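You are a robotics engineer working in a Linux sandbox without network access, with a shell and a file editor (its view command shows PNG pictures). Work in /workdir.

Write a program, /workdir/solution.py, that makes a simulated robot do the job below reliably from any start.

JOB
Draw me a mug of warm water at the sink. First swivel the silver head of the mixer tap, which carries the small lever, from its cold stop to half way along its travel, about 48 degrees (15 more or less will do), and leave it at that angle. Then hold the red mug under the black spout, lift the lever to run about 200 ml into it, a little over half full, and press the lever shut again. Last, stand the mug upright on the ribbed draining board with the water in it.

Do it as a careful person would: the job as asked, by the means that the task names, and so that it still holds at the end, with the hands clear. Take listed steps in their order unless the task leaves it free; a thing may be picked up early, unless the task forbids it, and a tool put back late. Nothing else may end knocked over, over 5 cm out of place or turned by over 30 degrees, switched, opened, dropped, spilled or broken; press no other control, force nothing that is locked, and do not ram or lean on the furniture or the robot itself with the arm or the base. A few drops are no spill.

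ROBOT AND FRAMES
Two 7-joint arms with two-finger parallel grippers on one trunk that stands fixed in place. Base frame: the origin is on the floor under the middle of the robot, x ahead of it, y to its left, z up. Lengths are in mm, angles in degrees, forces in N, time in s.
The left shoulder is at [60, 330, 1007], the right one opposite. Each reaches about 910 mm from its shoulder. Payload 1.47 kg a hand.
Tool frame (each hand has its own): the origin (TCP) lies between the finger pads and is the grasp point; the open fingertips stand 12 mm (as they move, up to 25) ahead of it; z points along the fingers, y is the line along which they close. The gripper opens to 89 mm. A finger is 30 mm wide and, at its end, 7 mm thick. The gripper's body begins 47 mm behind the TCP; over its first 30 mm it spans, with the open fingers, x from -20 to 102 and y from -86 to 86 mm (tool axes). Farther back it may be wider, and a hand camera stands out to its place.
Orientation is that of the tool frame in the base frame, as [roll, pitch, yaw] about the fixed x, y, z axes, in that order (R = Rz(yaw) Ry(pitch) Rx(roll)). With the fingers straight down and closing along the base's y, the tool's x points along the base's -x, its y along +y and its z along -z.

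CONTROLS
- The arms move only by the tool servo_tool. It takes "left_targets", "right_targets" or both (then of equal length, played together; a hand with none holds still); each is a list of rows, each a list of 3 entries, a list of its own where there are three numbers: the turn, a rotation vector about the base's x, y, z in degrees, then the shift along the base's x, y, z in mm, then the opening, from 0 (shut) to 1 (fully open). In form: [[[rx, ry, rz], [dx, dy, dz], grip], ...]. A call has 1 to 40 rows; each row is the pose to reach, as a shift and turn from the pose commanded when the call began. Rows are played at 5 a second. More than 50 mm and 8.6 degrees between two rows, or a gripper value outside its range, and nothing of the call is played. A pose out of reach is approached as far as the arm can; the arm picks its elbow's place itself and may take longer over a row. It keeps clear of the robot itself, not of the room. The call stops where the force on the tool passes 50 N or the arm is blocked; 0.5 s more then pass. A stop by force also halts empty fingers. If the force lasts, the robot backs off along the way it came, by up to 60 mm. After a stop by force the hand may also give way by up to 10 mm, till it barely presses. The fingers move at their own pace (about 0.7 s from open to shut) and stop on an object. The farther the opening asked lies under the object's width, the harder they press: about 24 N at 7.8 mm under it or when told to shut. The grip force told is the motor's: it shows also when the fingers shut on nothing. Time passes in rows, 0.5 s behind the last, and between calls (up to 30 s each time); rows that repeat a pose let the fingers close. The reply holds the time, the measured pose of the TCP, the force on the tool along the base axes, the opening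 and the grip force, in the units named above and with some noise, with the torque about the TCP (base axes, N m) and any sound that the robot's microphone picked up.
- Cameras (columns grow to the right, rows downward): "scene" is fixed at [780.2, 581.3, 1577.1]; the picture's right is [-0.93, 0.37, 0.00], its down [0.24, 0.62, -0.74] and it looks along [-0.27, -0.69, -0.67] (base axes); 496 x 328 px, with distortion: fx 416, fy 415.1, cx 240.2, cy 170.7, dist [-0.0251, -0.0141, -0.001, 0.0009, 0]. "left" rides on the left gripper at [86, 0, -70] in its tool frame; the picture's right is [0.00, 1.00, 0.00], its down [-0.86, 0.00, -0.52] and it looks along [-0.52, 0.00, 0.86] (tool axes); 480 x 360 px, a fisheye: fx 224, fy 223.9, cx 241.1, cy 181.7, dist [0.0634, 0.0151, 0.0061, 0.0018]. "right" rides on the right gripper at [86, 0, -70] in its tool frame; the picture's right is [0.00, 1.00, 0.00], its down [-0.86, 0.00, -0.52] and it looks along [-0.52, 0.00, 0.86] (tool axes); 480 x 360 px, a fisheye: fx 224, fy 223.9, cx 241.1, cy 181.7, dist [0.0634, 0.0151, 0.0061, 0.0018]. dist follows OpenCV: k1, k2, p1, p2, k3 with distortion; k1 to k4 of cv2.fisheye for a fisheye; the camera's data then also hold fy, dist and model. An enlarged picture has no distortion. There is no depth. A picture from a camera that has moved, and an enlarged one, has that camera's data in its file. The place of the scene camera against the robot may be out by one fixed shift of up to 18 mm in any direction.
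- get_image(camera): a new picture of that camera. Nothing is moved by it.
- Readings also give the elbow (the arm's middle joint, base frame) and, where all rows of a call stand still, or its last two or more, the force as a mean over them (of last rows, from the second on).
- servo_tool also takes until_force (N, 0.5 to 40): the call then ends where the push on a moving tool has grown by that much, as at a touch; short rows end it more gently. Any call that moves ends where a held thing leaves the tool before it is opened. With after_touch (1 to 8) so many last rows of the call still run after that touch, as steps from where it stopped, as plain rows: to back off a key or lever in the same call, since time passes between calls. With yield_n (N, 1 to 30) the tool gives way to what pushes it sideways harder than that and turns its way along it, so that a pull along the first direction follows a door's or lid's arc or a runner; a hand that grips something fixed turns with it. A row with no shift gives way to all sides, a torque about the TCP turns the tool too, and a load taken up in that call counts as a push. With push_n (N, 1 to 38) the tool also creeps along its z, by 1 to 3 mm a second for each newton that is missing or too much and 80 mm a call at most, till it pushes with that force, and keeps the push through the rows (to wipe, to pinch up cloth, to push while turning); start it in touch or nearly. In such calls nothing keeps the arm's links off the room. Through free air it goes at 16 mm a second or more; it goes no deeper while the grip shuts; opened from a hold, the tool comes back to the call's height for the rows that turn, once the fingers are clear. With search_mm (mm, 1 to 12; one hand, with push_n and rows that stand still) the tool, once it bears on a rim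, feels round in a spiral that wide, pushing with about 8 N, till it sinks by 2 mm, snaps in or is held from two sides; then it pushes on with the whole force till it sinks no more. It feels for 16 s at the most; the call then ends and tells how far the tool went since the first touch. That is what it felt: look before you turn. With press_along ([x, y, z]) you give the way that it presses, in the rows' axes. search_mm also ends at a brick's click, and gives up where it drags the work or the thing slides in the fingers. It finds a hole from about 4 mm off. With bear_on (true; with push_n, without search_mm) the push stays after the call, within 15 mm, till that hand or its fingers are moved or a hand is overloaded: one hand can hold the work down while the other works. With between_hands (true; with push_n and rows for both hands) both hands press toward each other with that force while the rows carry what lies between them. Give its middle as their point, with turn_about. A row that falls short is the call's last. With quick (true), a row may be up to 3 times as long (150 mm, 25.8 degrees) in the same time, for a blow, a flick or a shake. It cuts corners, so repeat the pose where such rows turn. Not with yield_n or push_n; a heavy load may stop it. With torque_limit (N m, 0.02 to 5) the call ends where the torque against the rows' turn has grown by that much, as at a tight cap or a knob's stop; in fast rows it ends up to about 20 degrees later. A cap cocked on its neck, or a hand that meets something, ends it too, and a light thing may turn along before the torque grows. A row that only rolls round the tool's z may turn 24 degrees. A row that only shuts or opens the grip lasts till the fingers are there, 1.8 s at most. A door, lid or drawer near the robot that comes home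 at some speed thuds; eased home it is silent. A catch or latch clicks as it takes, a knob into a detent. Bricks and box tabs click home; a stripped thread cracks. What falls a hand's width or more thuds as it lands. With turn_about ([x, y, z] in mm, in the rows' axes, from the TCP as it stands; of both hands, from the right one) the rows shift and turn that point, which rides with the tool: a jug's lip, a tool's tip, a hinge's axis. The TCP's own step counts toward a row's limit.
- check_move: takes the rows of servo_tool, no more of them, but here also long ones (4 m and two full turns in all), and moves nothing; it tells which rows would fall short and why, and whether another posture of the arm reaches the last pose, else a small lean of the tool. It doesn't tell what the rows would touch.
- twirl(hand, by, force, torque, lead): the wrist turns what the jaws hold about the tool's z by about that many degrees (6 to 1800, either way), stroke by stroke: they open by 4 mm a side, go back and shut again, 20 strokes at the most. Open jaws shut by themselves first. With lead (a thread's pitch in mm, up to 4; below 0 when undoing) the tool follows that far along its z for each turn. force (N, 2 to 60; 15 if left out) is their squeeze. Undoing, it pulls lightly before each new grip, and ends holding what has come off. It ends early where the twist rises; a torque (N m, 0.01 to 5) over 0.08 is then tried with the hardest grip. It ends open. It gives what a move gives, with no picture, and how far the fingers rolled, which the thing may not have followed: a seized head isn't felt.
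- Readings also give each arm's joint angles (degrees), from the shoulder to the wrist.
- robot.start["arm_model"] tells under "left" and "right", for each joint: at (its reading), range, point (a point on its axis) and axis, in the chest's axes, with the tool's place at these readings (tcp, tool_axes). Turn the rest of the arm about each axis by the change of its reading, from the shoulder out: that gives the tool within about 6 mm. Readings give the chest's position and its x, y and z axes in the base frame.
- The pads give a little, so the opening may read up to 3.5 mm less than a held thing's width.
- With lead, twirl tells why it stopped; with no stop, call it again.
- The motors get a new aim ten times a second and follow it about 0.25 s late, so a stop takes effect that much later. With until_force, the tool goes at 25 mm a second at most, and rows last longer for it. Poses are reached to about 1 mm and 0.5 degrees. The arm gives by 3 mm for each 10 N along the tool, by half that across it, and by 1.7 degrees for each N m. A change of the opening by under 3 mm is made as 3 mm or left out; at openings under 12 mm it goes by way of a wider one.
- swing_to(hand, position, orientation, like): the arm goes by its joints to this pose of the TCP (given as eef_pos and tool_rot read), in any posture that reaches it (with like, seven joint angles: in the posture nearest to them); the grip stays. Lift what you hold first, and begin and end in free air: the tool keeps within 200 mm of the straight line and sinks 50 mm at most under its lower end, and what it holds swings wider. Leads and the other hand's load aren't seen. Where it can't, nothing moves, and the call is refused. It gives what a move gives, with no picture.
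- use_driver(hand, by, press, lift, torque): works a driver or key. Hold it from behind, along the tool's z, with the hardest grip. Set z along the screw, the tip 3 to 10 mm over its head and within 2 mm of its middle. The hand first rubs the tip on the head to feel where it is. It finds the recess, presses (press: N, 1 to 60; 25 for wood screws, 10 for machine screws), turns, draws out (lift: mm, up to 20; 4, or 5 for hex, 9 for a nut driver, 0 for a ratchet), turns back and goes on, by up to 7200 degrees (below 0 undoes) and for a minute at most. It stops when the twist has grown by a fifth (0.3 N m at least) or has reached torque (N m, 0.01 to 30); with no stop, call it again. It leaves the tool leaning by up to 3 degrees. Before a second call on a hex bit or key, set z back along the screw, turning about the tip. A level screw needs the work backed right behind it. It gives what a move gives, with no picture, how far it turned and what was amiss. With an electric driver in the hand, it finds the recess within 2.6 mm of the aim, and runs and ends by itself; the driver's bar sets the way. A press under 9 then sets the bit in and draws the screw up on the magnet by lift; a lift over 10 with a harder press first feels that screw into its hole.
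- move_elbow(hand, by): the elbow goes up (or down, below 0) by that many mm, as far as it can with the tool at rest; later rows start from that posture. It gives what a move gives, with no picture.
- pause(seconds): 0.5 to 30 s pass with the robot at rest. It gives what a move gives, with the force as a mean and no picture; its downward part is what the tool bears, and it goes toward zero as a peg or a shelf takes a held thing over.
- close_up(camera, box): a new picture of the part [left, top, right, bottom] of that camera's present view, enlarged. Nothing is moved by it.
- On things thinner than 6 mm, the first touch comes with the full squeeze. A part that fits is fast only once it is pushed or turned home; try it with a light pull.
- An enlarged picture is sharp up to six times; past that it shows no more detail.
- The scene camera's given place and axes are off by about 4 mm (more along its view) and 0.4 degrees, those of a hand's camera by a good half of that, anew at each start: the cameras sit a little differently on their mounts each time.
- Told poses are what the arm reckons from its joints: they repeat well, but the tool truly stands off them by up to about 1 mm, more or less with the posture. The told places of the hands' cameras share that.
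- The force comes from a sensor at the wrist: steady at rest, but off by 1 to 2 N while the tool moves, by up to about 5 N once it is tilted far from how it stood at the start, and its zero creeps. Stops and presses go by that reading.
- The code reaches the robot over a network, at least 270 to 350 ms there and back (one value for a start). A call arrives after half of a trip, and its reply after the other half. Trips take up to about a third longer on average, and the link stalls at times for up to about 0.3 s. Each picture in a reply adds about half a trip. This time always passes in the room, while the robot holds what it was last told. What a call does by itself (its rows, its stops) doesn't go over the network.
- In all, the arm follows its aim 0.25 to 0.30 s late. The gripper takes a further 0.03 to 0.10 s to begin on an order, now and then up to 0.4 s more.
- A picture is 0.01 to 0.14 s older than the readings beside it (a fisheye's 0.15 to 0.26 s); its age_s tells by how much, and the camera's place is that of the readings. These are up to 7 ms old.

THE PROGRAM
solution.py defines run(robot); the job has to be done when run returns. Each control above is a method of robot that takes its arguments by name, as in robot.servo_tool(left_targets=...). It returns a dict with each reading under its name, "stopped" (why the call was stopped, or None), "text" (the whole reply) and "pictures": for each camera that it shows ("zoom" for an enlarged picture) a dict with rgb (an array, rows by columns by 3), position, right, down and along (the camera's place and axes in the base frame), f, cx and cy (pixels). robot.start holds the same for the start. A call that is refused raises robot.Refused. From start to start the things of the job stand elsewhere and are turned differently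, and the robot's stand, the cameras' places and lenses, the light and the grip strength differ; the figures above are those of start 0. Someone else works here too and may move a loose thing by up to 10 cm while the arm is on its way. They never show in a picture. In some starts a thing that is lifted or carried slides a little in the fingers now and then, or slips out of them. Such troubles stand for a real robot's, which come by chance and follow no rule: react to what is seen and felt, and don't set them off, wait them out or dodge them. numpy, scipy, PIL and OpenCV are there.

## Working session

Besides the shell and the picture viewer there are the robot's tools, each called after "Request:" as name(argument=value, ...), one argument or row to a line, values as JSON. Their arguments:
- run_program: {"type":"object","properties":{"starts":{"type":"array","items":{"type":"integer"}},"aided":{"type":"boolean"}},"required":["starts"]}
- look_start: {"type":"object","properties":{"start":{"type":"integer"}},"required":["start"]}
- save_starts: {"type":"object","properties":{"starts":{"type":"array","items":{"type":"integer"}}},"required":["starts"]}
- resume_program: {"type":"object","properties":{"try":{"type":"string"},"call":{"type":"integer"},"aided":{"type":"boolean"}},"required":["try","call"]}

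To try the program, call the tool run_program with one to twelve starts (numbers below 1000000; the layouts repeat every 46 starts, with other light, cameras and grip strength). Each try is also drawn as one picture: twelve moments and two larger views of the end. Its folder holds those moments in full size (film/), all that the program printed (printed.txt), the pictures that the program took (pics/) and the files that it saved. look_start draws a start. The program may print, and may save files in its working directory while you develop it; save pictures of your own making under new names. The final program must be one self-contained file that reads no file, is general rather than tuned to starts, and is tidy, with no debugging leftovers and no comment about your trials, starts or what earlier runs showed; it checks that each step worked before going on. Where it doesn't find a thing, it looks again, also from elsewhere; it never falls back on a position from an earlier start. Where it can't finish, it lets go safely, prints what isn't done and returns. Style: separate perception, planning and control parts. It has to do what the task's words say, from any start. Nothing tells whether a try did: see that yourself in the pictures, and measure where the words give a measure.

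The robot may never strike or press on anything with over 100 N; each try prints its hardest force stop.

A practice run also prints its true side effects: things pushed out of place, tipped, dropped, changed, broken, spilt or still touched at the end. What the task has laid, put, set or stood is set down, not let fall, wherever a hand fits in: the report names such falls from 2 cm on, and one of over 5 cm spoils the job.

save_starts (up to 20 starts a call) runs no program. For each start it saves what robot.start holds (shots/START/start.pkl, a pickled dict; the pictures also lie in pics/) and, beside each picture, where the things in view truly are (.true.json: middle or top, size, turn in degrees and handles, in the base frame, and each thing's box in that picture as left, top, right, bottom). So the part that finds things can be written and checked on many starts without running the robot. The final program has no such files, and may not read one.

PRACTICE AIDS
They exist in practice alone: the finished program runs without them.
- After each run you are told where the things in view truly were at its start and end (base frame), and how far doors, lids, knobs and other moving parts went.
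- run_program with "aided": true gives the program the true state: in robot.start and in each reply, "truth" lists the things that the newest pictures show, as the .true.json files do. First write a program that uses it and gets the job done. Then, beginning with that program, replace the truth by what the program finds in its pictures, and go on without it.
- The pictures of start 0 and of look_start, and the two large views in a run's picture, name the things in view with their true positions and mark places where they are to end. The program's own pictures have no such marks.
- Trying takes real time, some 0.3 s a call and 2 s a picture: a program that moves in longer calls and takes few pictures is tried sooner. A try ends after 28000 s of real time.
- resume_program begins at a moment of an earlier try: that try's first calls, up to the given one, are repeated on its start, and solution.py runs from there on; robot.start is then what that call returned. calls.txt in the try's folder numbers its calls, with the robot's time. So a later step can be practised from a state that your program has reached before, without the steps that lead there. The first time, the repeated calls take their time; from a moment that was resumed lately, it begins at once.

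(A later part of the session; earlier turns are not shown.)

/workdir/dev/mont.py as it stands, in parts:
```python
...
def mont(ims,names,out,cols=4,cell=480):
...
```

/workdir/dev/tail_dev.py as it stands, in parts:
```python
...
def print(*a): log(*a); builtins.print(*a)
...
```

View /workdir/runs/022_start64/film.png

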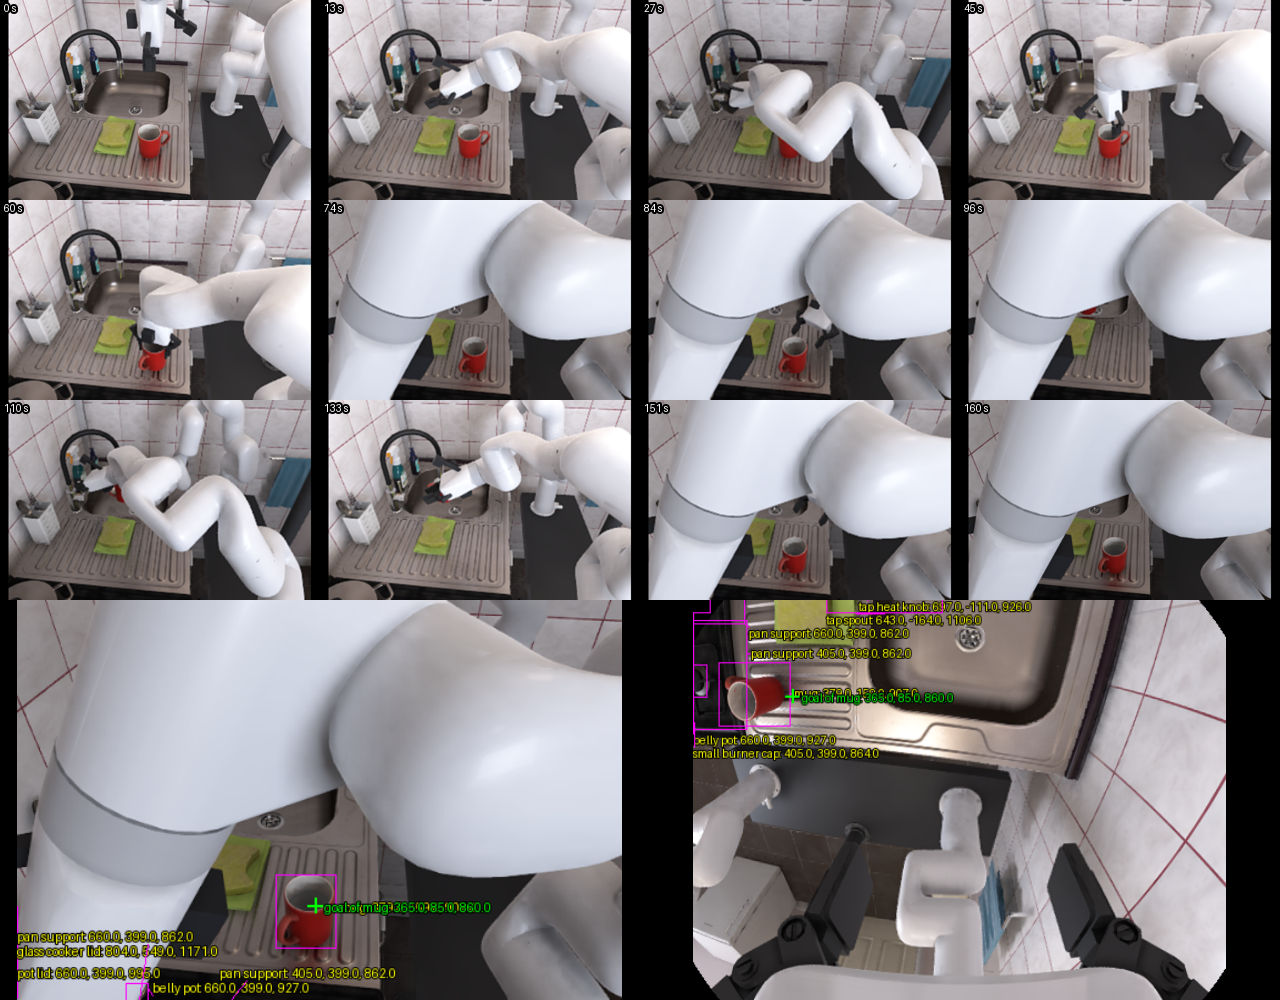

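Request:
run_program(
  starts=[1070,1071,1072,1073,1074,1075,1076,1077,1078,1079,1080,1081],
)

```text
start 1070: the program ran to its end; ended at 207 s after 118 calls; force stops 0; side effects: none; picture: runs/023_start1070/film.png
truly, at the start (base frame, mm): tap heat knob middle [747.0, -61.0, 926.0], turned to -0.0 degrees (shut 0.0, open 95.0); mug middle [440.0, 182.0, 907.0], turned -99.0 degrees; draining board top [415.0, 135.0, 860.0], turned -90.0 degrees; tap spout middle [693.0, -114.0, 1106.0], turned to 0.0 degrees (shut -100.0, open 60.0); sponge middle [583.0, 86.0, 880.0]; sponge cloth middle [581.0, 76.0, 865.0], its own corners [[525.0, 167.0, 862.0], [519.0, -12.0, 862.0], [527.0, -11.0, 866.0], [533.0, 168.0, 866.0]], 53% lying open; tap lever middle [749.0, -104.0, 961.0], turned to 0.0 degrees (shut 0.0, open 30.0); small burner cap middle [455.0, 449.0, 864.0], turned -90.0 degrees
truly, at the end (base frame, mm): tap heat knob middle [747.0, -61.0, 926.0], turned to 49.5 degrees (shut 0.0, open 95.0); mug middle [424.0, 193.0, 907.0], turned 55.0 degrees; draining board top [415.0, 135.0, 860.0], turned -90.0 degrees; pot lid middle [710.0, 449.0, 995.0], turned -90.0 degrees; small burner cap middle [455.0, 449.0, 864.0], turned -90.0 degrees; pan support middle [455.0, 449.0, 862.0], turned -90.0 degrees; glass cooker lid middle [854.0, 599.0, 1171.0], turned to 90.0 degrees (shut 0.0, open 91.0); belly pot middle [710.0, 449.0, 927.0], turned -138.0 degrees; tap spout middle [693.0, -114.0, 1106.0], turned to 0.0 degrees (shut -100.0, open 60.0)
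truly, parts that move: tap heat knob turns from 0 (shut) to 95 (open) degrees: -0 at the start, -0 to 50.7 on the way, 49.5 at the end; tap spout turns from -100 (shut) to 60 (open) degrees: 0 at the start, 0 to 0 on the way, 0 at the end; tap lever turns from 0 (shut) to 30 (open) degrees: 0 at the start, 0 to 7 on the way, -0 at the end; glass cooker lid turns from 0 (shut) to 91 (open) degrees: 90 at the start, 90 to 90 on the way, 90 at the end; dish spray trigger turns from 0 (shut) to 20 (open) degrees: -0 at the start, -0 to -0 on the way, -0 at the end; hand soap pump slides from 0 (shut) to 11 (open) mm: -0 at the start, -0 to -0 on the way, -0 at the end; oven knob turns from 0 (shut) to 240 (open) degrees: 0 at the start, 0 to 0 on the way, 0 at the end
The head stands 50 degrees from its cold stop.
Trying again: the mug has slid in the fingers.
The mug stands on the draining board with 194 ml in it.

start 1071: the program ran to its end; ended at 165 s after 101 calls; force stops 0; side effects: none; picture: runs/023_start1071/film.png
truly, at the start (base frame, mm): tap heat knob middle [697.0, -10.0, 926.0], turned to -0.0 degrees (shut 0.0, open 95.0); mug middle [363.0, 246.0, 907.0], turned 130.0 degrees; draining board top [365.0, 185.0, 860.0], turned -90.0 degrees; tap spout middle [643.0, -64.0, 1106.0], turned to 0.0 degrees (shut -100.0, open 60.0); sponge middle [533.0, 136.0, 880.0]; hand soap pump middle [748.0, -323.0, 999.0], slid to -0.0 (shut 0.0, open 11.0); sponge cloth middle [531.0, 126.0, 865.0], its own corners [[475.0, 217.0, 862.0], [469.0, 38.0, 862.0], [477.0, 40.0, 866.0], [483.0, 218.0, 866.0]], 53% lying open; dish spray trigger middle [779.0, -150.0, 1027.0], turned to -0.0 degrees (shut 0.0, open 20.0); hand soap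 bottle middle [749.0, -326.0, 921.0], turned -90.0 degrees; tap lever middle [699.0, -53.0, 961.0], turned to 0.0 degrees (shut 0.0, open 30.0)
truly, at the end (base frame, mm): tap heat knob middle [697.0, -10.0, 926.0], turned to 50.0 degrees (shut 0.0, open 95.0); mug middle [376.0, 224.0, 907.0], turned 60.0 degrees; draining board top [365.0, 185.0, 860.0], turned -90.0 degrees; pot lid middle [660.0, 499.0, 995.0], turned -90.0 degrees; glass cooker lid middle [804.0, 649.0, 1171.0], turned to 90.0 degrees (shut 0.0, open 91.0); belly pot middle [660.0, 499.0, 927.0], turned -138.0 degrees; small burner cap middle [405.0, 499.0, 864.0], turned -90.0 degrees; pan support middle [405.0, 499.0, 862.0], turned -90.0 degrees; tap spout middle [643.0, -64.0, 1106.0], turned to 0.0 degrees (shut -100.0, open 60.0); pan support middle [660.0, 499.0, 862.0], turned -90.0 degrees
truly, parts that move: tap heat knob turns from 0 (shut) to 95 (open) degrees: -0 at the start, -0 to 51.3 on the way, 50 at the end; tap spout turns from -100 (shut) to 60 (open) degrees: 0 at the start, 0 to 0 on the way, 0 at the end; hand soap pump slides from 0 (shut) to 11 (open) mm: -0 at the start, -0 to -0 on the way, -0 at the end; dish spray trigger turns from 0 (shut) to 20 (open) degrees: -0 at the start, -0 to -0 on the way, -0 at the end; tap lever turns from 0 (shut) to 30 (open) degrees: 0 at the start, 0 to 7.3 on the way, 0 at the end; glass cooker lid turns from 0 (shut) to 91 (open) degrees: 90 at the start, 90 to 90 on the way, 90 at the end; oven knob turns from 0 (shut) to 240 (open) degrees: 0 at the start, 0 to 0 on the way, 0 at the end
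The head stands 50 degrees from its cold stop.
Trying again: the mug has moved.
The mug stands on the draining board with 206 ml in it.

start 1072: the program ran to its end; ended at 149 s after 89 calls; force stops 0; side effects: none; picture: runs/023_start1072/film.png
truly, at the start (base frame, mm): tap heat knob middle [797.0, -10.0, 926.0], turned to -0.0 degrees (shut 0.0, open 95.0); mug middle [487.0, 142.0, 907.0], turned -23.0 degrees; draining board top [465.0, 185.0, 860.0], turned -90.0 degrees; tap spout middle [743.0, -64.0, 1106.0], turned to 0.0 degrees (shut -100.0, open 60.0); sponge middle [633.0, 136.0, 880.0]; sponge cloth middle [631.0, 126.0, 865.0], its own corners [[575.0, 217.0, 862.0], [569.0, 38.0, 862.0], [577.0, 40.0, 866.0], [583.0, 218.0, 866.0]], 53% lying open
truly, at the end (base frame, mm): tap heat knob middle [797.0, -10.0, 926.0], turned to 49.7 degrees (shut 0.0, open 95.0); mug middle [477.0, 155.0, 907.0], turned 49.0 degrees; draining board top [465.0, 185.0, 860.0], turned -90.0 degrees; small burner cap middle [505.0, 499.0, 864.0], turned -90.0 degrees; pot lid middle [760.0, 499.0, 995.0], turned -90.0 degrees; pan support middle [505.0, 499.0, 862.0], turned -90.0 degrees; belly pot middle [760.0, 499.0, 927.0], turned -138.0 degrees
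truly, parts that move: tap heat knob turns from 0 (shut) to 95 (open) degrees: -0 at the start, -0 to 50.8 on the way, 49.7 at the end; tap spout turns from -100 (shut) to 60 (open) degrees: 0 at the start, 0 to 0 on the way, 0 at the end; tap lever turns from 0 (shut) to 30 (open) degrees: 0 at the start, 0 to 7.1 on the way, -0 at the end; dish spray trigger turns from 0 (shut) to 20 (open) degrees: -0 at the start, -0 to -0 on the way, -0 at the end; hand soap pump slides from 0 (shut) to 11 (open) mm: -0 at the start, -0 to -0 on the way, -0 at the end; oven knob turns from 0 (shut) to 240 (open) degrees: 0 at the start, 0 to 0 on the way, 0 at the end
The head stands 50 degrees from its cold stop.
The mug stands on the draining board with 198 ml in it.

start 1073: the program ran to its end; ended at 152 s after 93 calls; force stops 0; side effects: none; picture: runs/023_start1073/film.png
truly, at the start (base frame, mm): tap heat knob middle [797.0, -10.0, 926.0], turned to -0.0 degrees (shut 0.0, open 95.0); mug middle [440.0, 62.0, 907.0], turned -105.0 degrees; draining board top [465.0, 185.0, 860.0], turned -90.0 degrees; sponge middle [633.0, 136.0, 880.0]; sponge cloth middle [631.0, 126.0, 865.0], its own corners [[575.0, 217.0, 862.0], [569.0, 38.0, 862.0], [577.0, 40.0, 866.0], [583.0, 218.0, 866.0]], 53% lying open; tap spout middle [743.0, -64.0, 1106.0], turned to 0.0 degrees (shut -100.0, open 60.0)
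truly, at the end (base frame, mm): tap heat knob middle [797.0, -10.0, 926.0], turned to 49.0 degrees (shut 0.0, open 95.0); mug middle [477.0, 152.0, 907.0], turned 49.0 degrees; draining board top [465.0, 185.0, 860.0], turned -90.0 degrees; small burner cap middle [505.0, 499.0, 864.0], turned -90.0 degrees; pot lid middle [760.0, 499.0, 995.0], turned -90.0 degrees; pan support middle [505.0, 499.0, 862.0], turned -90.0 degrees; belly pot middle [760.0, 499.0, 927.0], turned -138.0 degrees
truly, parts that move: tap heat knob turns from 0 (shut) to 95 (open) degrees: -0 at the start, -0 to 49.8 on the way, 49 at the end; tap spout turns from -100 (shut) to 60 (open) degrees: 0 at the start, 0 to 0 on the way, 0 at the end; tap lever turns from 0 (shut) to 30 (open) degrees: 0 at the start, 0 to 7.5 on the way, 0 at the end; dish spray trigger turns from 0 (shut) to 20 (open) degrees: -0 at the start, -0 to -0 on the way, -0 at the end; hand soap pump slides from 0 (shut) to 11 (open) mm: -0 at the start, -0 to -0 on the way, -0 at the end; oven knob turns from 0 (shut) to 240 (open) degrees: 0 at the start, 0 to 0 on the way, 0 at the end
The head stands 49 degrees from its cold stop.
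The mug stands on the draining board with 190 ml in it.

start 1074: the program ran to its end; ended at 157 s after 93 calls; force stops 0; side effects: none; picture: runs/023_start1074/film.png
truly, at the start (base frame, mm): tap heat knob middle [747.0, -10.0, 926.0], turned to -0.0 degrees (shut 0.0, open 95.0); mug middle [426.0, 243.0, 907.0], turned 98.0 degrees; draining board top [415.0, 185.0, 860.0], turned -90.0 degrees; sponge middle [583.0, 136.0, 880.0]; sponge cloth middle [581.0, 126.0, 865.0], its own corners [[525.0, 217.0, 862.0], [519.0, 38.0, 862.0], [527.0, 40.0, 866.0], [533.0, 218.0, 866.0]], 53% lying open; tap spout middle [693.0, -64.0, 1106.0], turned to 0.0 degrees (shut -100.0, open 60.0)
truly, at the end (base frame, mm): tap heat knob middle [747.0, -10.0, 926.0], turned to 50.6 degrees (shut 0.0, open 95.0); mug middle [428.0, 186.0, 907.0], turned 58.0 degrees; draining board top [415.0, 185.0, 860.0], turned -90.0 degrees; pot lid middle [710.0, 499.0, 995.0], turned -90.0 degrees; small burner cap middle [455.0, 499.0, 864.0], turned -90.0 degrees; pan support middle [455.0, 499.0, 862.0], turned -90.0 degrees; belly pot middle [710.0, 499.0, 927.0], turned -138.0 degrees; glass cooker lid middle [854.0, 649.0, 1171.0], turned to 90.0 degrees (shut 0.0, open 91.0); tap spout middle [693.0, -64.0, 1106.0], turned to 0.0 degrees (shut -100.0, open 60.0)
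truly, parts that move: tap heat knob turns from 0 (shut) to 95 (open) degrees: -0 at the start, -0 to 51.9 on the way, 50.6 at the end; tap spout turns from -100 (shut) to 60 (open) degrees: 0 at the start, 0 to 0 on the way, 0 at the end; tap lever turns from 0 (shut) to 30 (open) degrees: 0 at the start, 0 to 7.1 on the way, -0 at the end; dish spray trigger turns from 0 (shut) to 20 (open) degrees: -0 at the start, -0 to -0 on the way, -0 at the end; hand soap pump slides from 0 (shut) to 11 (open) mm: -0 at the start, -0 to -0 on the way, -0 at the end; oven knob turns from 0 (shut) to 240 (open) degrees: 0 at the start, 0 to 0 on the way, 0 at the end; glass cooker lid turns from 0 (shut) to 91 (open) degrees: 90 at the start, 90 to 90 on the way, 90 at the end
The head stands 51 degrees from its cold stop.
The mug stands on the draining board with 202 ml in it.

start 1075: the program ran to its end; ended at 152 s after 87 calls; force stops 0; side effects: tea towel is still touched; picture: runs/023_start1075/film.png
truly, at the start (base frame, mm): tap heat knob middle [847.0, -61.0, 926.0], turned to -0.0 degrees (shut 0.0, open 95.0); mug middle [458.0, 217.0, 907.0], turned 93.0 degrees; draining board top [515.0, 135.0, 860.0], turned -90.0 degrees; tap spout middle [793.0, -114.0, 1106.0], turned to 0.0 degrees (shut -100.0, open 60.0); oven knob middle [387.0, 375.0, 790.0], turned to 0.0 degrees (shut 0.0, open 240.0); sponge middle [683.0, 86.0, 880.0]
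truly, at the end (base frame, mm): tap heat knob middle [847.0, -61.0, 926.0], turned to 48.8 degrees (shut 0.0, open 95.0); mug middle [532.0, 99.0, 907.0], turned 44.0 degrees; draining board top [515.0, 135.0, 860.0], turned -90.0 degrees; small burner cap middle [555.0, 449.0, 864.0], turned -90.0 degrees; pan support middle [555.0, 449.0, 862.0], turned -90.0 degrees; pot lid middle [810.0, 449.0, 995.0], turned -90.0 degrees
truly, parts that move: tap heat knob turns from 0 (shut) to 95 (open) degrees: -0 at the start, -0 to 50 on the way, 48.8 at the end; tap spout turns from -100 (shut) to 60 (open) degrees: 0 at the start, 0 to 0 on the way, 0 at the end; oven knob turns from 0 (shut) to 240 (open) degrees: 0 at the start, 0 to 0 on the way, 0 at the end; tap lever turns from 0 (shut) to 30 (open) degrees: 0 at the start, 0 to 8.1 on the way, -0 at the end; dish spray trigger turns from 0 (shut) to 20 (open) degrees: -0 at the start, -0 to -0 on the way, -0 at the end; hand soap pump slides from 0 (shut) to 11 (open) mm: -0 at the start, -0 to -0 on the way, -0 at the end; back right ring knob turns from 0 (shut) to 160 (open) degrees: 0 at the start, 0 to 0 on the way, 0 at the end
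The head stands 49 degrees from its cold stop.
The mug stands on the draining board with 204 ml in it.

start 1076: the program ran to its end; ended at 155 s after 89 calls; force stops 0; side effects: none; picture: runs/023_start1076/film.png
truly, at the start (base frame, mm): tap heat knob middle [697.0, -111.0, 926.0], turned to -0.0 degrees (shut 0.0, open 95.0); mug middle [376.0, 79.0, 907.0], turned -160.0 degrees; draining board top [365.0, 85.0, 860.0], turned -90.0 degrees; sponge middle [533.0, 36.0, 880.0]; sponge cloth middle [531.0, 26.0, 865.0], its own corners [[475.0, 117.0, 862.0], [469.0, -62.0, 862.0], [477.0, -61.0, 866.0], [483.0, 118.0, 866.0]], 53% lying open; tap spout middle [643.0, -164.0, 1106.0], turned to 0.0 degrees (shut -100.0, open 60.0); tap lever middle [699.0, -153.0, 961.0], turned to 0.0 degrees (shut 0.0, open 30.0); small burner cap middle [405.0, 399.0, 864.0], turned -90.0 degrees; pan support middle [405.0, 399.0, 862.0], turned -90.0 degrees
truly, at the end (base frame, mm): tap heat knob middle [697.0, -111.0, 926.0], turned to 50.1 degrees (shut 0.0, open 95.0); mug middle [378.0, 161.0, 907.0], turned 57.0 degrees; draining board top [365.0, 85.0, 860.0], turned -90.0 degrees; glass cooker lid middle [804.0, 549.0, 1171.0], turned to 90.0 degrees (shut 0.0, open 91.0); pot lid middle [660.0, 399.0, 995.0], turned -90.0 degrees; tap spout middle [643.0, -164.0, 1106.0], turned to 0.0 degrees (shut -100.0, open 60.0); belly pot middle [660.0, 399.0, 927.0], turned -138.0 degrees; small burner cap middle [405.0, 399.0, 864.0], turned -90.0 degrees; pan support middle [405.0, 399.0, 862.0], turned -90.0 degrees; pan support middle [660.0, 399.0, 862.0], turned -90.0 degrees; large burner cap middle [405.0, 709.0, 864.0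], turned -90.0 degrees; pan support middle [405.0, 709.0, 862.0], turned -90.0 degrees
truly, parts that move: tap heat knob turns from 0 (shut) to 95 (open) degrees: -0 at the start, -0 to 51.6 on the way, 50.1 at the end; tap spout turns from -100 (shut) to 60 (open) degrees: 0 at the start, 0 to 0 on the way, 0 at the end; tap lever turns from 0 (shut) to 30 (open) degrees: 0 at the start, 0 to 6.7 on the way, -0 at the end; glass cooker lid turns from 0 (shut) to 91 (open) degrees: 90 at the start, 90 to 90 on the way, 90 at the end; dish spray trigger turns from 0 (shut) to 20 (open) degrees: -0 at the start, -0 to -0 on the way, -0 at the end; hand soap pump slides from 0 (shut) to 11 (open) mm: -0 at the start, -0 to -0 on the way, -0 at the end; oven knob turns from 0 (shut) to 240 (open) degrees: 0 at the start, 0 to 0 on the way, 0 at the end
The head stands 50 degrees from its cold stop.
The mug stands on the draining board with 192 ml in it.

start 1077: the program ran to its end; ended at 171 s after 99 calls; force stops 0; side effects: tea towel is still touched; picture: runs/023_start1077/film.png
truly, at the start (base frame, mm): tap heat knob middle [797.0, -11.0, 926.0], turned to -0.0 degrees (shut 0.0, open 95.0); mug middle [405.0, 180.0, 907.0], turned 146.0 degrees; draining board top [465.0, 185.0, 860.0], turned -90.0 degrees; tap spout middle [743.0, -64.0, 1106.0], turned to 0.0 degrees (shut -100.0, open 60.0); sponge middle [633.0, 136.0, 880.0]
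truly, at the end (base frame, mm): tap heat knob middle [797.0, -11.0, 926.0], turned to 49.9 degrees (shut 0.0, open 95.0); mug middle [478.0, 153.0, 907.0], turned 49.0 degrees; draining board top [465.0, 185.0, 860.0], turned -90.0 degrees; small burner cap middle [505.0, 499.0, 864.0], turned -90.0 degrees; pot lid middle [760.0, 499.0, 995.0], turned -90.0 degrees; pan support middle [505.0, 499.0, 862.0], turned -90.0 degrees; belly pot middle [760.0, 499.0, 927.0], turned -138.0 degrees
truly, parts that move: tap heat knob turns from 0 (shut) to 95 (open) degrees: -0 at the start, -0 to 51.2 on the way, 49.9 at the end; tap spout turns from -100 (shut) to 60 (open) degrees: 0 at the start, 0 to 0 on the way, 0 at the end; tap lever turns from 0 (shut) to 30 (open) degrees: 0 at the start, 0 to 7.3 on the way, 0 at the end; dish spray trigger turns from 0 (shut) to 20 (open) degrees: -0 at the start, -0 to -0 on the way, -0 at the end; hand soap pump slides from 0 (shut) to 11 (open) mm: -0 at the start, -0 to -0 on the way, -0 at the end; oven knob turns from 0 (shut) to 240 (open) degrees: 0 at the start, 0 to 0 on the way, 0 at the end
The head stands 50 degrees from its cold stop.
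Trying again: the mug has moved.
The mug stands on the draining board with 208 ml in it.

start 1078: the program ran to its end; ended at 160 s after 91 calls; force stops 0; side effects: none; picture: runs/023_start1078/film.png
truly, at the start (base frame, mm): tap heat knob middle [797.0, -11.0, 926.0], turned to -0.0 degrees (shut 0.0, open 95.0); mug middle [404.0, 173.0, 907.0], turned 135.0 degrees; draining board top [465.0, 185.0, 860.0], turned -90.0 degrees; tap spout middle [743.0, -64.0, 1106.0], turned to 0.0 degrees (shut -100.0, open 60.0)
truly, at the end (base frame, mm): tap heat knob middle [797.0, -11.0, 926.0], turned to 48.9 degrees (shut 0.0, open 95.0); mug middle [479.0, 152.0, 907.0], turned 50.0 degrees; draining board top [465.0, 185.0, 860.0], turned -90.0 degrees; small burner cap middle [505.0, 499.0, 864.0], turned -90.0 degrees; pot lid middle [760.0, 499.0, 995.0], turned -90.0 degrees; pan support middle [505.0, 499.0, 862.0], turned -90.0 degrees; belly pot middle [760.0, 499.0, 927.0], turned -138.0 degrees
truly, parts that move: tap heat knob turns from 0 (shut) to 95 (open) degrees: -0 at the start, -0 to 50.1 on the way, 48.9 at the end; tap spout turns from -100 (shut) to 60 (open) degrees: 0 at the start, 0 to 0 on the way, 0 at the end; tap lever turns from 0 (shut) to 30 (open) degrees: 0 at the start, 0 to 7.8 on the way, -0 at the end; dish spray trigger turns from 0 (shut) to 20 (open) degrees: -0 at the start, -0 to -0 on the way, -0 at the end; hand soap pump slides from 0 (shut) to 11 (open) mm: -0 at the start, -0 to -0 on the way, -0 at the end; oven knob turns from 0 (shut) to 240 (open) degrees: 0 at the start, 0 to 0 on the way, 0 at the end
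The head stands 49 degrees from its cold stop.
The mug stands on the draining board with 202 ml in it.

start 1079: the program ran to its end; ended at 169 s after 101 calls; force stops 0; side effects: none; picture: runs/023_start1079/film.png
truly, at the start (base frame, mm): tap heat knob middle [747.0, -10.0, 926.0], turned to -0.0 degrees (shut 0.0, open 95.0); mug middle [400.0, 187.0, 907.0], turned -71.0 degrees; draining board top [415.0, 185.0, 860.0], turned -90.0 degrees; tap spout middle [693.0, -64.0, 1106.0], turned to 0.0 degrees (shut -100.0, open 60.0); sponge middle [583.0, 136.0, 880.0]; sponge cloth middle [581.0, 126.0, 865.0], its own corners [[525.0, 217.0, 862.0], [519.0, 38.0, 862.0], [527.0, 40.0, 866.0], [533.0, 218.0, 866.0]], 53% lying open
truly, at the end (base frame, mm): tap heat knob middle [747.0, -10.0, 926.0], turned to 51.1 degrees (shut 0.0, open 95.0); mug middle [429.0, 186.0, 907.0], turned 53.0 degrees; draining board top [415.0, 185.0, 860.0], turned -90.0 degrees; pot lid middle [710.0, 499.0, 995.0], turned -90.0 degrees; small burner cap middle [455.0, 499.0, 864.0], turned -90.0 degrees; pan support middle [455.0, 499.0, 862.0], turned -90.0 degrees; belly pot middle [710.0, 499.0, 927.0], turned -138.0 degrees; glass cooker lid middle [854.0, 649.0, 1171.0], turned to 90.0 degrees (shut 0.0, open 91.0); tap spout middle [693.0, -64.0, 1106.0], turned to 0.0 degrees (shut -100.0, open 60.0)
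truly, parts that move: tap heat knob turns from 0 (shut) to 95 (open) degrees: -0 at the start, -0 to 52.2 on the way, 51.1 at the end; tap spout turns from -100 (shut) to 60 (open) degrees: 0 at the start, 0 to 0 on the way, 0 at the end; tap lever turns from 0 (shut) to 30 (open) degrees: 0 at the start, 0 to 7.3 on the way, -0 at the end; dish spray trigger turns from 0 (shut) to 20 (open) degrees: -0 at the start, -0 to -0 on the way, -0 at the end; hand soap pump slides from 0 (shut) to 11 (open) mm: -0 at the start, -0 to -0 on the way, -0 at the end; oven knob turns from 0 (shut) to 240 (open) degrees: 0 at the start, 0 to 0 on the way, 0 at the end; glass cooker lid turns from 0 (shut) to 91 (open) degrees: 90 at the start, 90 to 90 on the way, 90 at the end
The head stands 51 degrees from its cold stop.
Trying again: the mug has moved.
The mug stands on the draining board with 202 ml in it.

start 1080: the program ran to its end; ended at 160 s after 87 calls; force stops 0; side effects: none; picture: runs/023_start1080/film.png
truly, at the start (base frame, mm): tap heat knob middle [797.0, -111.0, 926.0], turned to -0.0 degrees (shut 0.0, open 95.0); mug middle [469.0, 203.0, 907.0], turned -177.0 degrees; draining board top [465.0, 85.0, 860.0], turned -90.0 degrees; tap spout middle [743.0, -164.0, 1106.0], turned to 0.0 degrees (shut -100.0, open 60.0); sponge middle [633.0, 36.0, 880.0]; sponge cloth middle [631.0, 26.0, 865.0], its own corners [[575.0, 117.0, 862.0], [569.0, -62.0, 862.0], [577.0, -61.0, 866.0], [583.0, 118.0, 866.0]], 53% lying open
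truly, at the end (base frame, mm): tap heat knob middle [797.0, -111.0, 926.0], turned to 49.1 degrees (shut 0.0, open 95.0); mug middle [481.0, 143.0, 907.0], turned 46.0 degrees; draining board top [465.0, 85.0, 860.0], turned -90.0 degrees; small burner cap middle [505.0, 399.0, 864.0], turned -90.0 degrees; pot lid middle [760.0, 399.0, 995.0], turned -90.0 degrees; pan support middle [505.0, 399.0, 862.0], turned -90.0 degrees; glass cooker lid middle [904.0, 549.0, 1171.0], turned to 90.0 degrees (shut 0.0, open 91.0); tap spout middle [743.0, -164.0, 1106.0], turned to 0.0 degrees (shut -100.0, open 60.0); large burner cap middle [505.0, 709.0, 864.0], turned -90.0 degrees; pan support middle [505.0, 709.0, 862.0], turned -90.0 degrees; belly pot middle [760.0, 399.0, 927.0], turned -138.0 degrees
truly, parts that move: tap heat knob turns from 0 (shut) to 95 (open) degrees: -0 at the start, -0 to 50.3 on the way, 49.1 at the end; tap spout turns from -100 (shut) to 60 (open) degrees: 0 at the start, 0 to 0 on the way, 0 at the end; glass cooker lid turns from 0 (shut) to 91 (open) degrees: 90 at the start, 90 to 90 on the way, 90 at the end; tap lever turns from 0 (shut) to 30 (open) degrees: 0 at the start, 0 to 7.3 on the way, -0 at the end; dish spray trigger turns from 0 (shut) to 20 (open) degrees: -0 at the start, -0 to -0 on the way, -0 at the end; hand soap pump slides from 0 (shut) to 11 (open) mm: -0 at the start, -0 to -0 on the way, -0 at the end; oven knob turns from 0 (shut) to 240 (open) degrees: 0 at the start, 0 to 0 on the way, 0 at the end; back right ring knob turns from 0 (shut) to 160 (open) degrees: 0 at the start, 0 to 0 on the way, 0 at the end
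The head stands 49 degrees from its cold stop.
The mug stands on the draining board with 194 ml in it.

start 1081: the program ran to its end; ended at 155 s after 95 calls; force stops 0; side effects: none; picture: runs/023_start1081/film.png
truly, at the start (base frame, mm): tap heat knob middle [847.0, -61.0, 926.0], turned to -0.0 degrees (shut 0.0, open 95.0); mug middle [509.0, 94.0, 907.0], turned 151.0 degrees; draining board top [515.0, 135.0, 860.0], turned -90.0 degrees; sponge middle [683.0, 86.0, 880.0]; sponge cloth middle [681.0, 76.0, 865.0], its own corners [[625.0, 167.0, 862.0], [619.0, -12.0, 862.0], [627.0, -11.0, 866.0], [633.0, 168.0, 866.0]], 53% lying open; oven knob middle [387.0, 375.0, 790.0], turned to 0.0 degrees (shut 0.0, open 240.0)
truly, at the end (base frame, mm): tap heat knob middle [847.0, -61.0, 926.0], turned to 48.4 degrees (shut 0.0, open 95.0); mug middle [530.0, 100.0, 907.0], turned 42.0 degrees; draining board top [515.0, 135.0, 860.0], turned -90.0 degrees; small burner cap middle [555.0, 449.0, 864.0], turned -90.0 degrees; pan support middle [555.0, 449.0, 862.0], turned -90.0 degrees; pot lid middle [810.0, 449.0, 995.0], turned -90.0 degrees
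truly, parts that move: tap heat knob turns from 0 (shut) to 95 (open) degrees: -0 at the start, -0 to 49.7 on the way, 48.4 at the end; oven knob turns from 0 (shut) to 240 (open) degrees: 0 at the start, 0 to 0 on the way, 0 at the end; tap spout turns from -100 (shut) to 60 (open) degrees: 0 at the start, 0 to 0 on the way, 0 at the end; tap lever turns from 0 (shut) to 30 (open) degrees: 0 at the start, 0 to 8.2 on the way, -0 at the end; dish spray trigger turns from 0 (shut) to 20 (open) degrees: -0 at the start, -0 to -0 on the way, -0 at the end; hand soap pump slides from 0 (shut) to 11 (open) mm: -0 at the start, -0 to -0 on the way, -0 at the end
The head stands 49 degrees from its cold stop.
Trying again: the mug has moved.
The mug stands on the draining board with 200 ml in it.
```

View /workdir/runs/023_start1075/film.png

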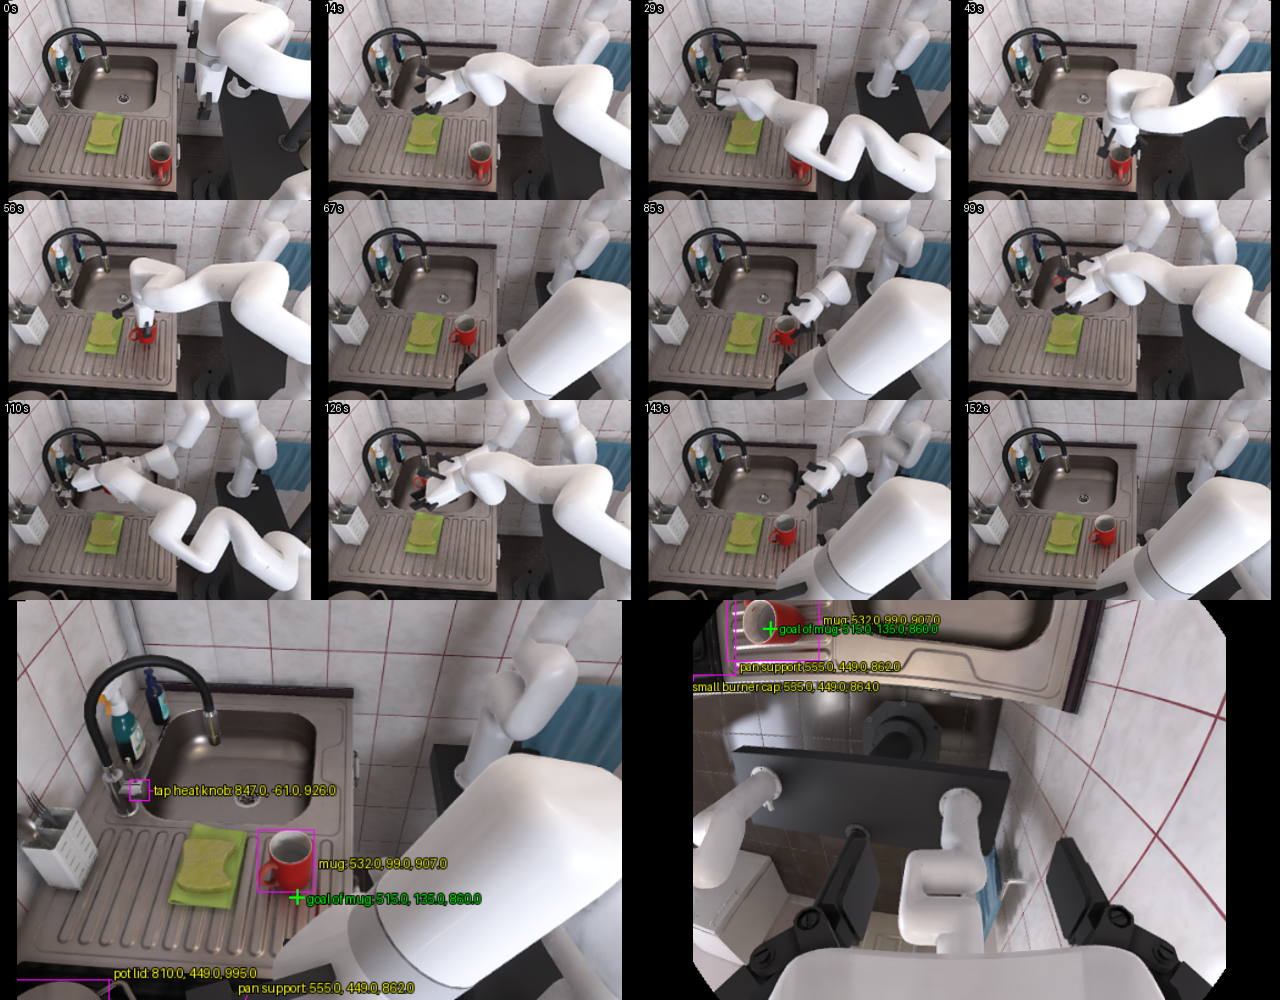

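```bash
cd /workdir; ls runs/023_start1075 runs/023_start1075/film; ls runs/023_start1075/pics | head -80; ls runs | tr '\n' ' '; grep -l "towel" -r shots --include=*.true.json | head; cat dev/mont.py
```

```text
runs/023_start1075:
calls.txt
film
film.png
pics
printed.txt
solution.py

runs/023_start1075/film:
00_0s.png
01_14s.png
02_29s.png
03_43s.png
04_56s.png
05_67s.png
06_85s.png
07_99s.png
08_110s.png
09_126s.png
10_143s.png
11_152s.png
000_left.json
000_left.png
000_right.json
000_right.png
000_scene.json
000_scene.png
004_left.json
004_left.png
006_left.json
006_left.png
009_left.json
009_left.png
010_zoom.json
010_zoom.png
012_left.json
012_left.png
023_left.json
023_left.png
024_zoom.json
024_zoom.png
026_left.json
026_left.png
027_zoom.json
027_zoom.png
030_left.json
030_left.png
031_zoom.json
031_zoom.png
035_left.json
035_left.png
038_left.json
038_left.png
046_left.json
046_left.png
047_zoom.json
047_zoom.png
053_right.json
053_right.png
054_zoom.json
054_zoom.png
056_right.json
056_right.png
057_zoom.json
057_zoom.png
061_right.json
061_right.png
065_right.json
065_right.png
068_right.json
068_right.png
070_right.json
070_right.png
077_right.json
077_right.png
080_right.json
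080_right.png
083_right.json
083_right.png
085_right.json
085_right.png
090_right.json
090_right.png
096_right.json
096_right.png
099_right.json
099_right.png
105_right.json
105_right.png
106_zoom.json
106_zoom.png
002_start1 005_start0 006_start0 007_start0 008_start0 009_start0 010_start13 010_start18 010_start22 010_start3 011_start1 011_start10 011_start11 011_start12 011_start2 011_start3 011_start4 011_start5 011_start6 011_start7 011_start8 011_start9 012_start6 013_start0 013_start17 013_start6 014_start0 014_start17 014_start6 015_start13 015_start14 015_start15 015_start16 015_start17 015_start18 015_start19 015_start20 015_start21 015_start23 015_start24 015_start25 016_start26 016_start27 016_start28 016_start29 016_start30 016_start31 016_start32 016_start33 016_start34 016_start35 016_start36 016_start37 017_start0 017_start22 017_start38 017_start39 017_start40 017_start41 017_start42 017_start43 017_start44 017_start45 018_start0 018_start1 018_start10 018_start11 018_start2 018_start3 018_start4 018_start5 018_start6 018_start7 018_start8 018_start9 019_start46 019_start47 019_start48 019_start49 019_start50 019_start51 019_start52 019_start53 019_start54 019_start55 019_start56 019_start57 020_start0 020_start10 020_start11 020_start3 020_start4 020_start5 020_start6 020_start7 020_start8 020_start9 021_start0 021_start1 021_start10 021_start11 021_start2 021_start3 021_start4 021_start5 021_start6 021_start7 021_start8 021_start9 022_start58 022_start59 022_start60 022_start61 022_start62 022_start63 022_start64 022_start65 022_start66 022_start67 022_start68 022_start69 023_start1070 023_start1071 023_start1072 023_start1073 023_start1074 023_start1075 023_start1076 023_start1077 023_start1078 023_start1079 023_start1080 023_start1081 import sys,cv2,numpy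 as np,os
def mont(ims,names,out,cols=4,cell=480):
    cs=[]
    for im,n in zip(ims,names):
        s=cell/max(im.shape[:2]); im=cv2.resize(im,None,fx=s,fy=s,interpolation=cv2.INTER_AREA if s<1 else cv2.INTER_CUBIC)
        cs.append((im,n))
    H=max(c.shape[0] for c,_ in cs); o=[]
    for im,n in cs:
        c=np.zeros((H,cell,3),np.uint8); c[:im.shape[0],:im.shape[1]]=im[:H,:cell]; cv2.putText(c,n,(5,18),0,0.55,(0,255,255),2); o.append(c)
    while len(o)%cols: o.append(o[0]*0)
    cv2.imwrite(out,np.vstack([np.hstack(o[i:i+cols]) for i in range(0,len(o),cols)]))
if __name__=='__main__':
    cols,cell=int(sys.argv[1]),int(sys.argv[2]); fs=sys.argv[3:]
    mont([cv2.imread(f) for f in fs],[os.path.basename(f)[:-4] for f in fs],'/workdir/view/a.png',cols,cell)
```

```bash
cd /workdir; python - <<'E'
import sys; sys.path.insert(0,'dev')
import cv2,glob
from mont import mont
ims=[];ns=[]
for r in ['022_start63','023_start1075','022_start65','023_start1077']:
    fs=sorted(glob.glob(f'runs/{r}/film/*.png'))
    for f in [f'runs/{r}/pics/000_right.png',fs[7],fs[8],fs[-1]]:
        im=cv2.imread(f); print(f,im.shape)
        h,w=im.shape[:2]
        if 'film' in f: im=im[:int(h*.7),int(w*.6):]
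        else: im=im[int(h*.3):,int(w*.4):]
        ims.append(im); ns.append(r[9:]+' '+f.split('/')[-1][:-4])
mont(ims,ns,'view/a.png',4,400)
E
```

```text
runs/022_start63/pics/000_right.png (360, 480, 3)
runs/022_start63/film/07_93s.png (400, 640, 3)
runs/022_start63/film/08_106s.png (400, 640, 3)
runs/022_start63/film/11_161s.png (400, 640, 3)
runs/023_start1075/pics/000_right.png (360, 480, 3)
runs/023_start1075/film/07_99s.png (400, 640, 3)
runs/023_start1075/film/08_110s.png (400, 640, 3)
runs/023_start1075/film/11_152s.png (400, 640, 3)
runs/022_start65/pics/000_right.png (360, 480, 3)
runs/022_start65/film/07_100s.png (400, 640, 3)
runs/022_start65/film/08_113s.png (400, 640, 3)
runs/022_start65/film/11_154s.png (400, 640, 3)
runs/023_start1077/pics/000_right.png (360, 480, 3)
runs/023_start1077/film/07_104s.png (400, 640, 3)
runs/023_start1077/film/08_117s.png (400, 640, 3)
runs/023_start1077/film/11_171s.png (400, 640, 3)
```

View /workdir/view/a.png

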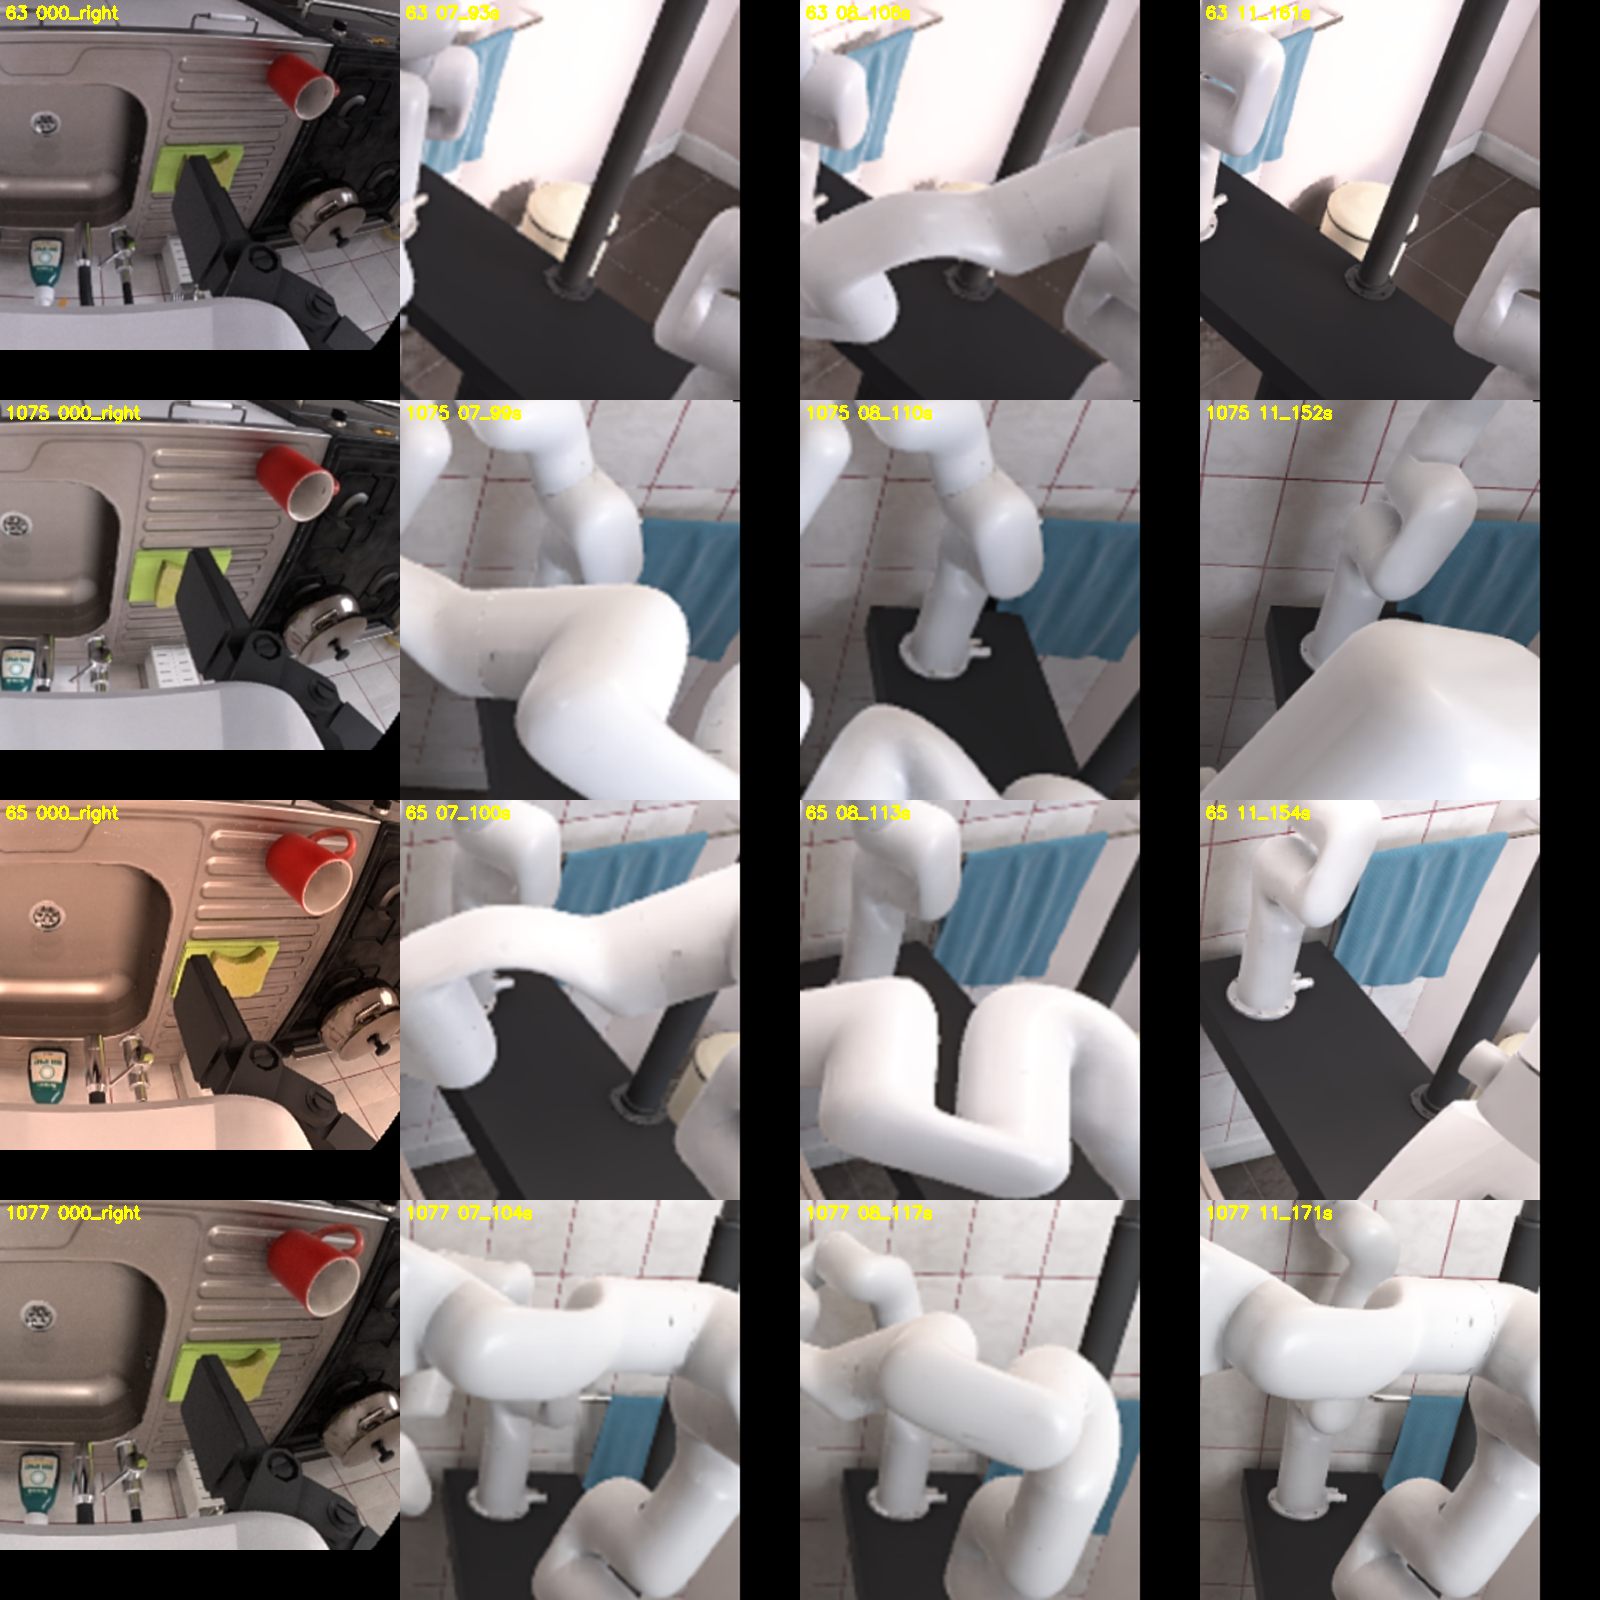

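```bash
cd /workdir; for r in 012_start6 013_start0 014_start0; do echo "== $r"; wc -l runs/$r/solution.py; tail -12 runs/$r/solution.py; cat runs/$r/printed.txt | tail -5; done
cat > solution.py <<'E'
def run(robot):
    robot.pause(seconds=20)
    robot.servo_tool(left_targets=[[[0,0,0],[0,0,20],1.0],[[0,0,0],[0,20,40],1.0],[[0,0,0],[0,40,60],1.0]])
    robot.pause(seconds=20)
E
```

```text
== 012_start6
2 runs/012_start6/solution.py
def run(robot):
    robot.pause(seconds=1)
== 013_start0
12 runs/013_start0/solution.py
import numpy as np
def run(robot):
    x=robot.start['left_eef_pos'][0]
    if abs(x-346.2)<1.5:
        print('time alone')
    elif abs(x-372.6)<1.5:
        print('right to rest')
        robot.swing_to(hand='right',position=[370,-290,1300],orientation=[180,0,8],like=[8,-14,0,73,0,121,0])
    else:
        print('left moves')
        robot.servo_tool(left_targets=[[[0,0,0],[20,20,0],1],[[0,0,0],[40,40,0],1]])
    robot.pause(seconds=30); robot.pause(seconds=10)
right to rest
== 014_start0
12 runs/014_start0/solution.py
import numpy as np
def run(robot):
    x=robot.start['left_eef_pos'][0]
    if abs(x-372.6)<1.5:
        print('time alone')
    elif abs(x-365)<1.5:
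        print('right to rest')
        robot.swing_to(hand='right',position=[370,-290,1300],orientation=[180,0,8],like=[8,-14,0,73,0,121,0])
    else:
        print('left moves')
        robot.servo_tool(left_targets=[[[0,0,0],[20,20,0],1],[[0,0,0],[40,40,0],1]])
    robot.pause(seconds=10)
time alone
```

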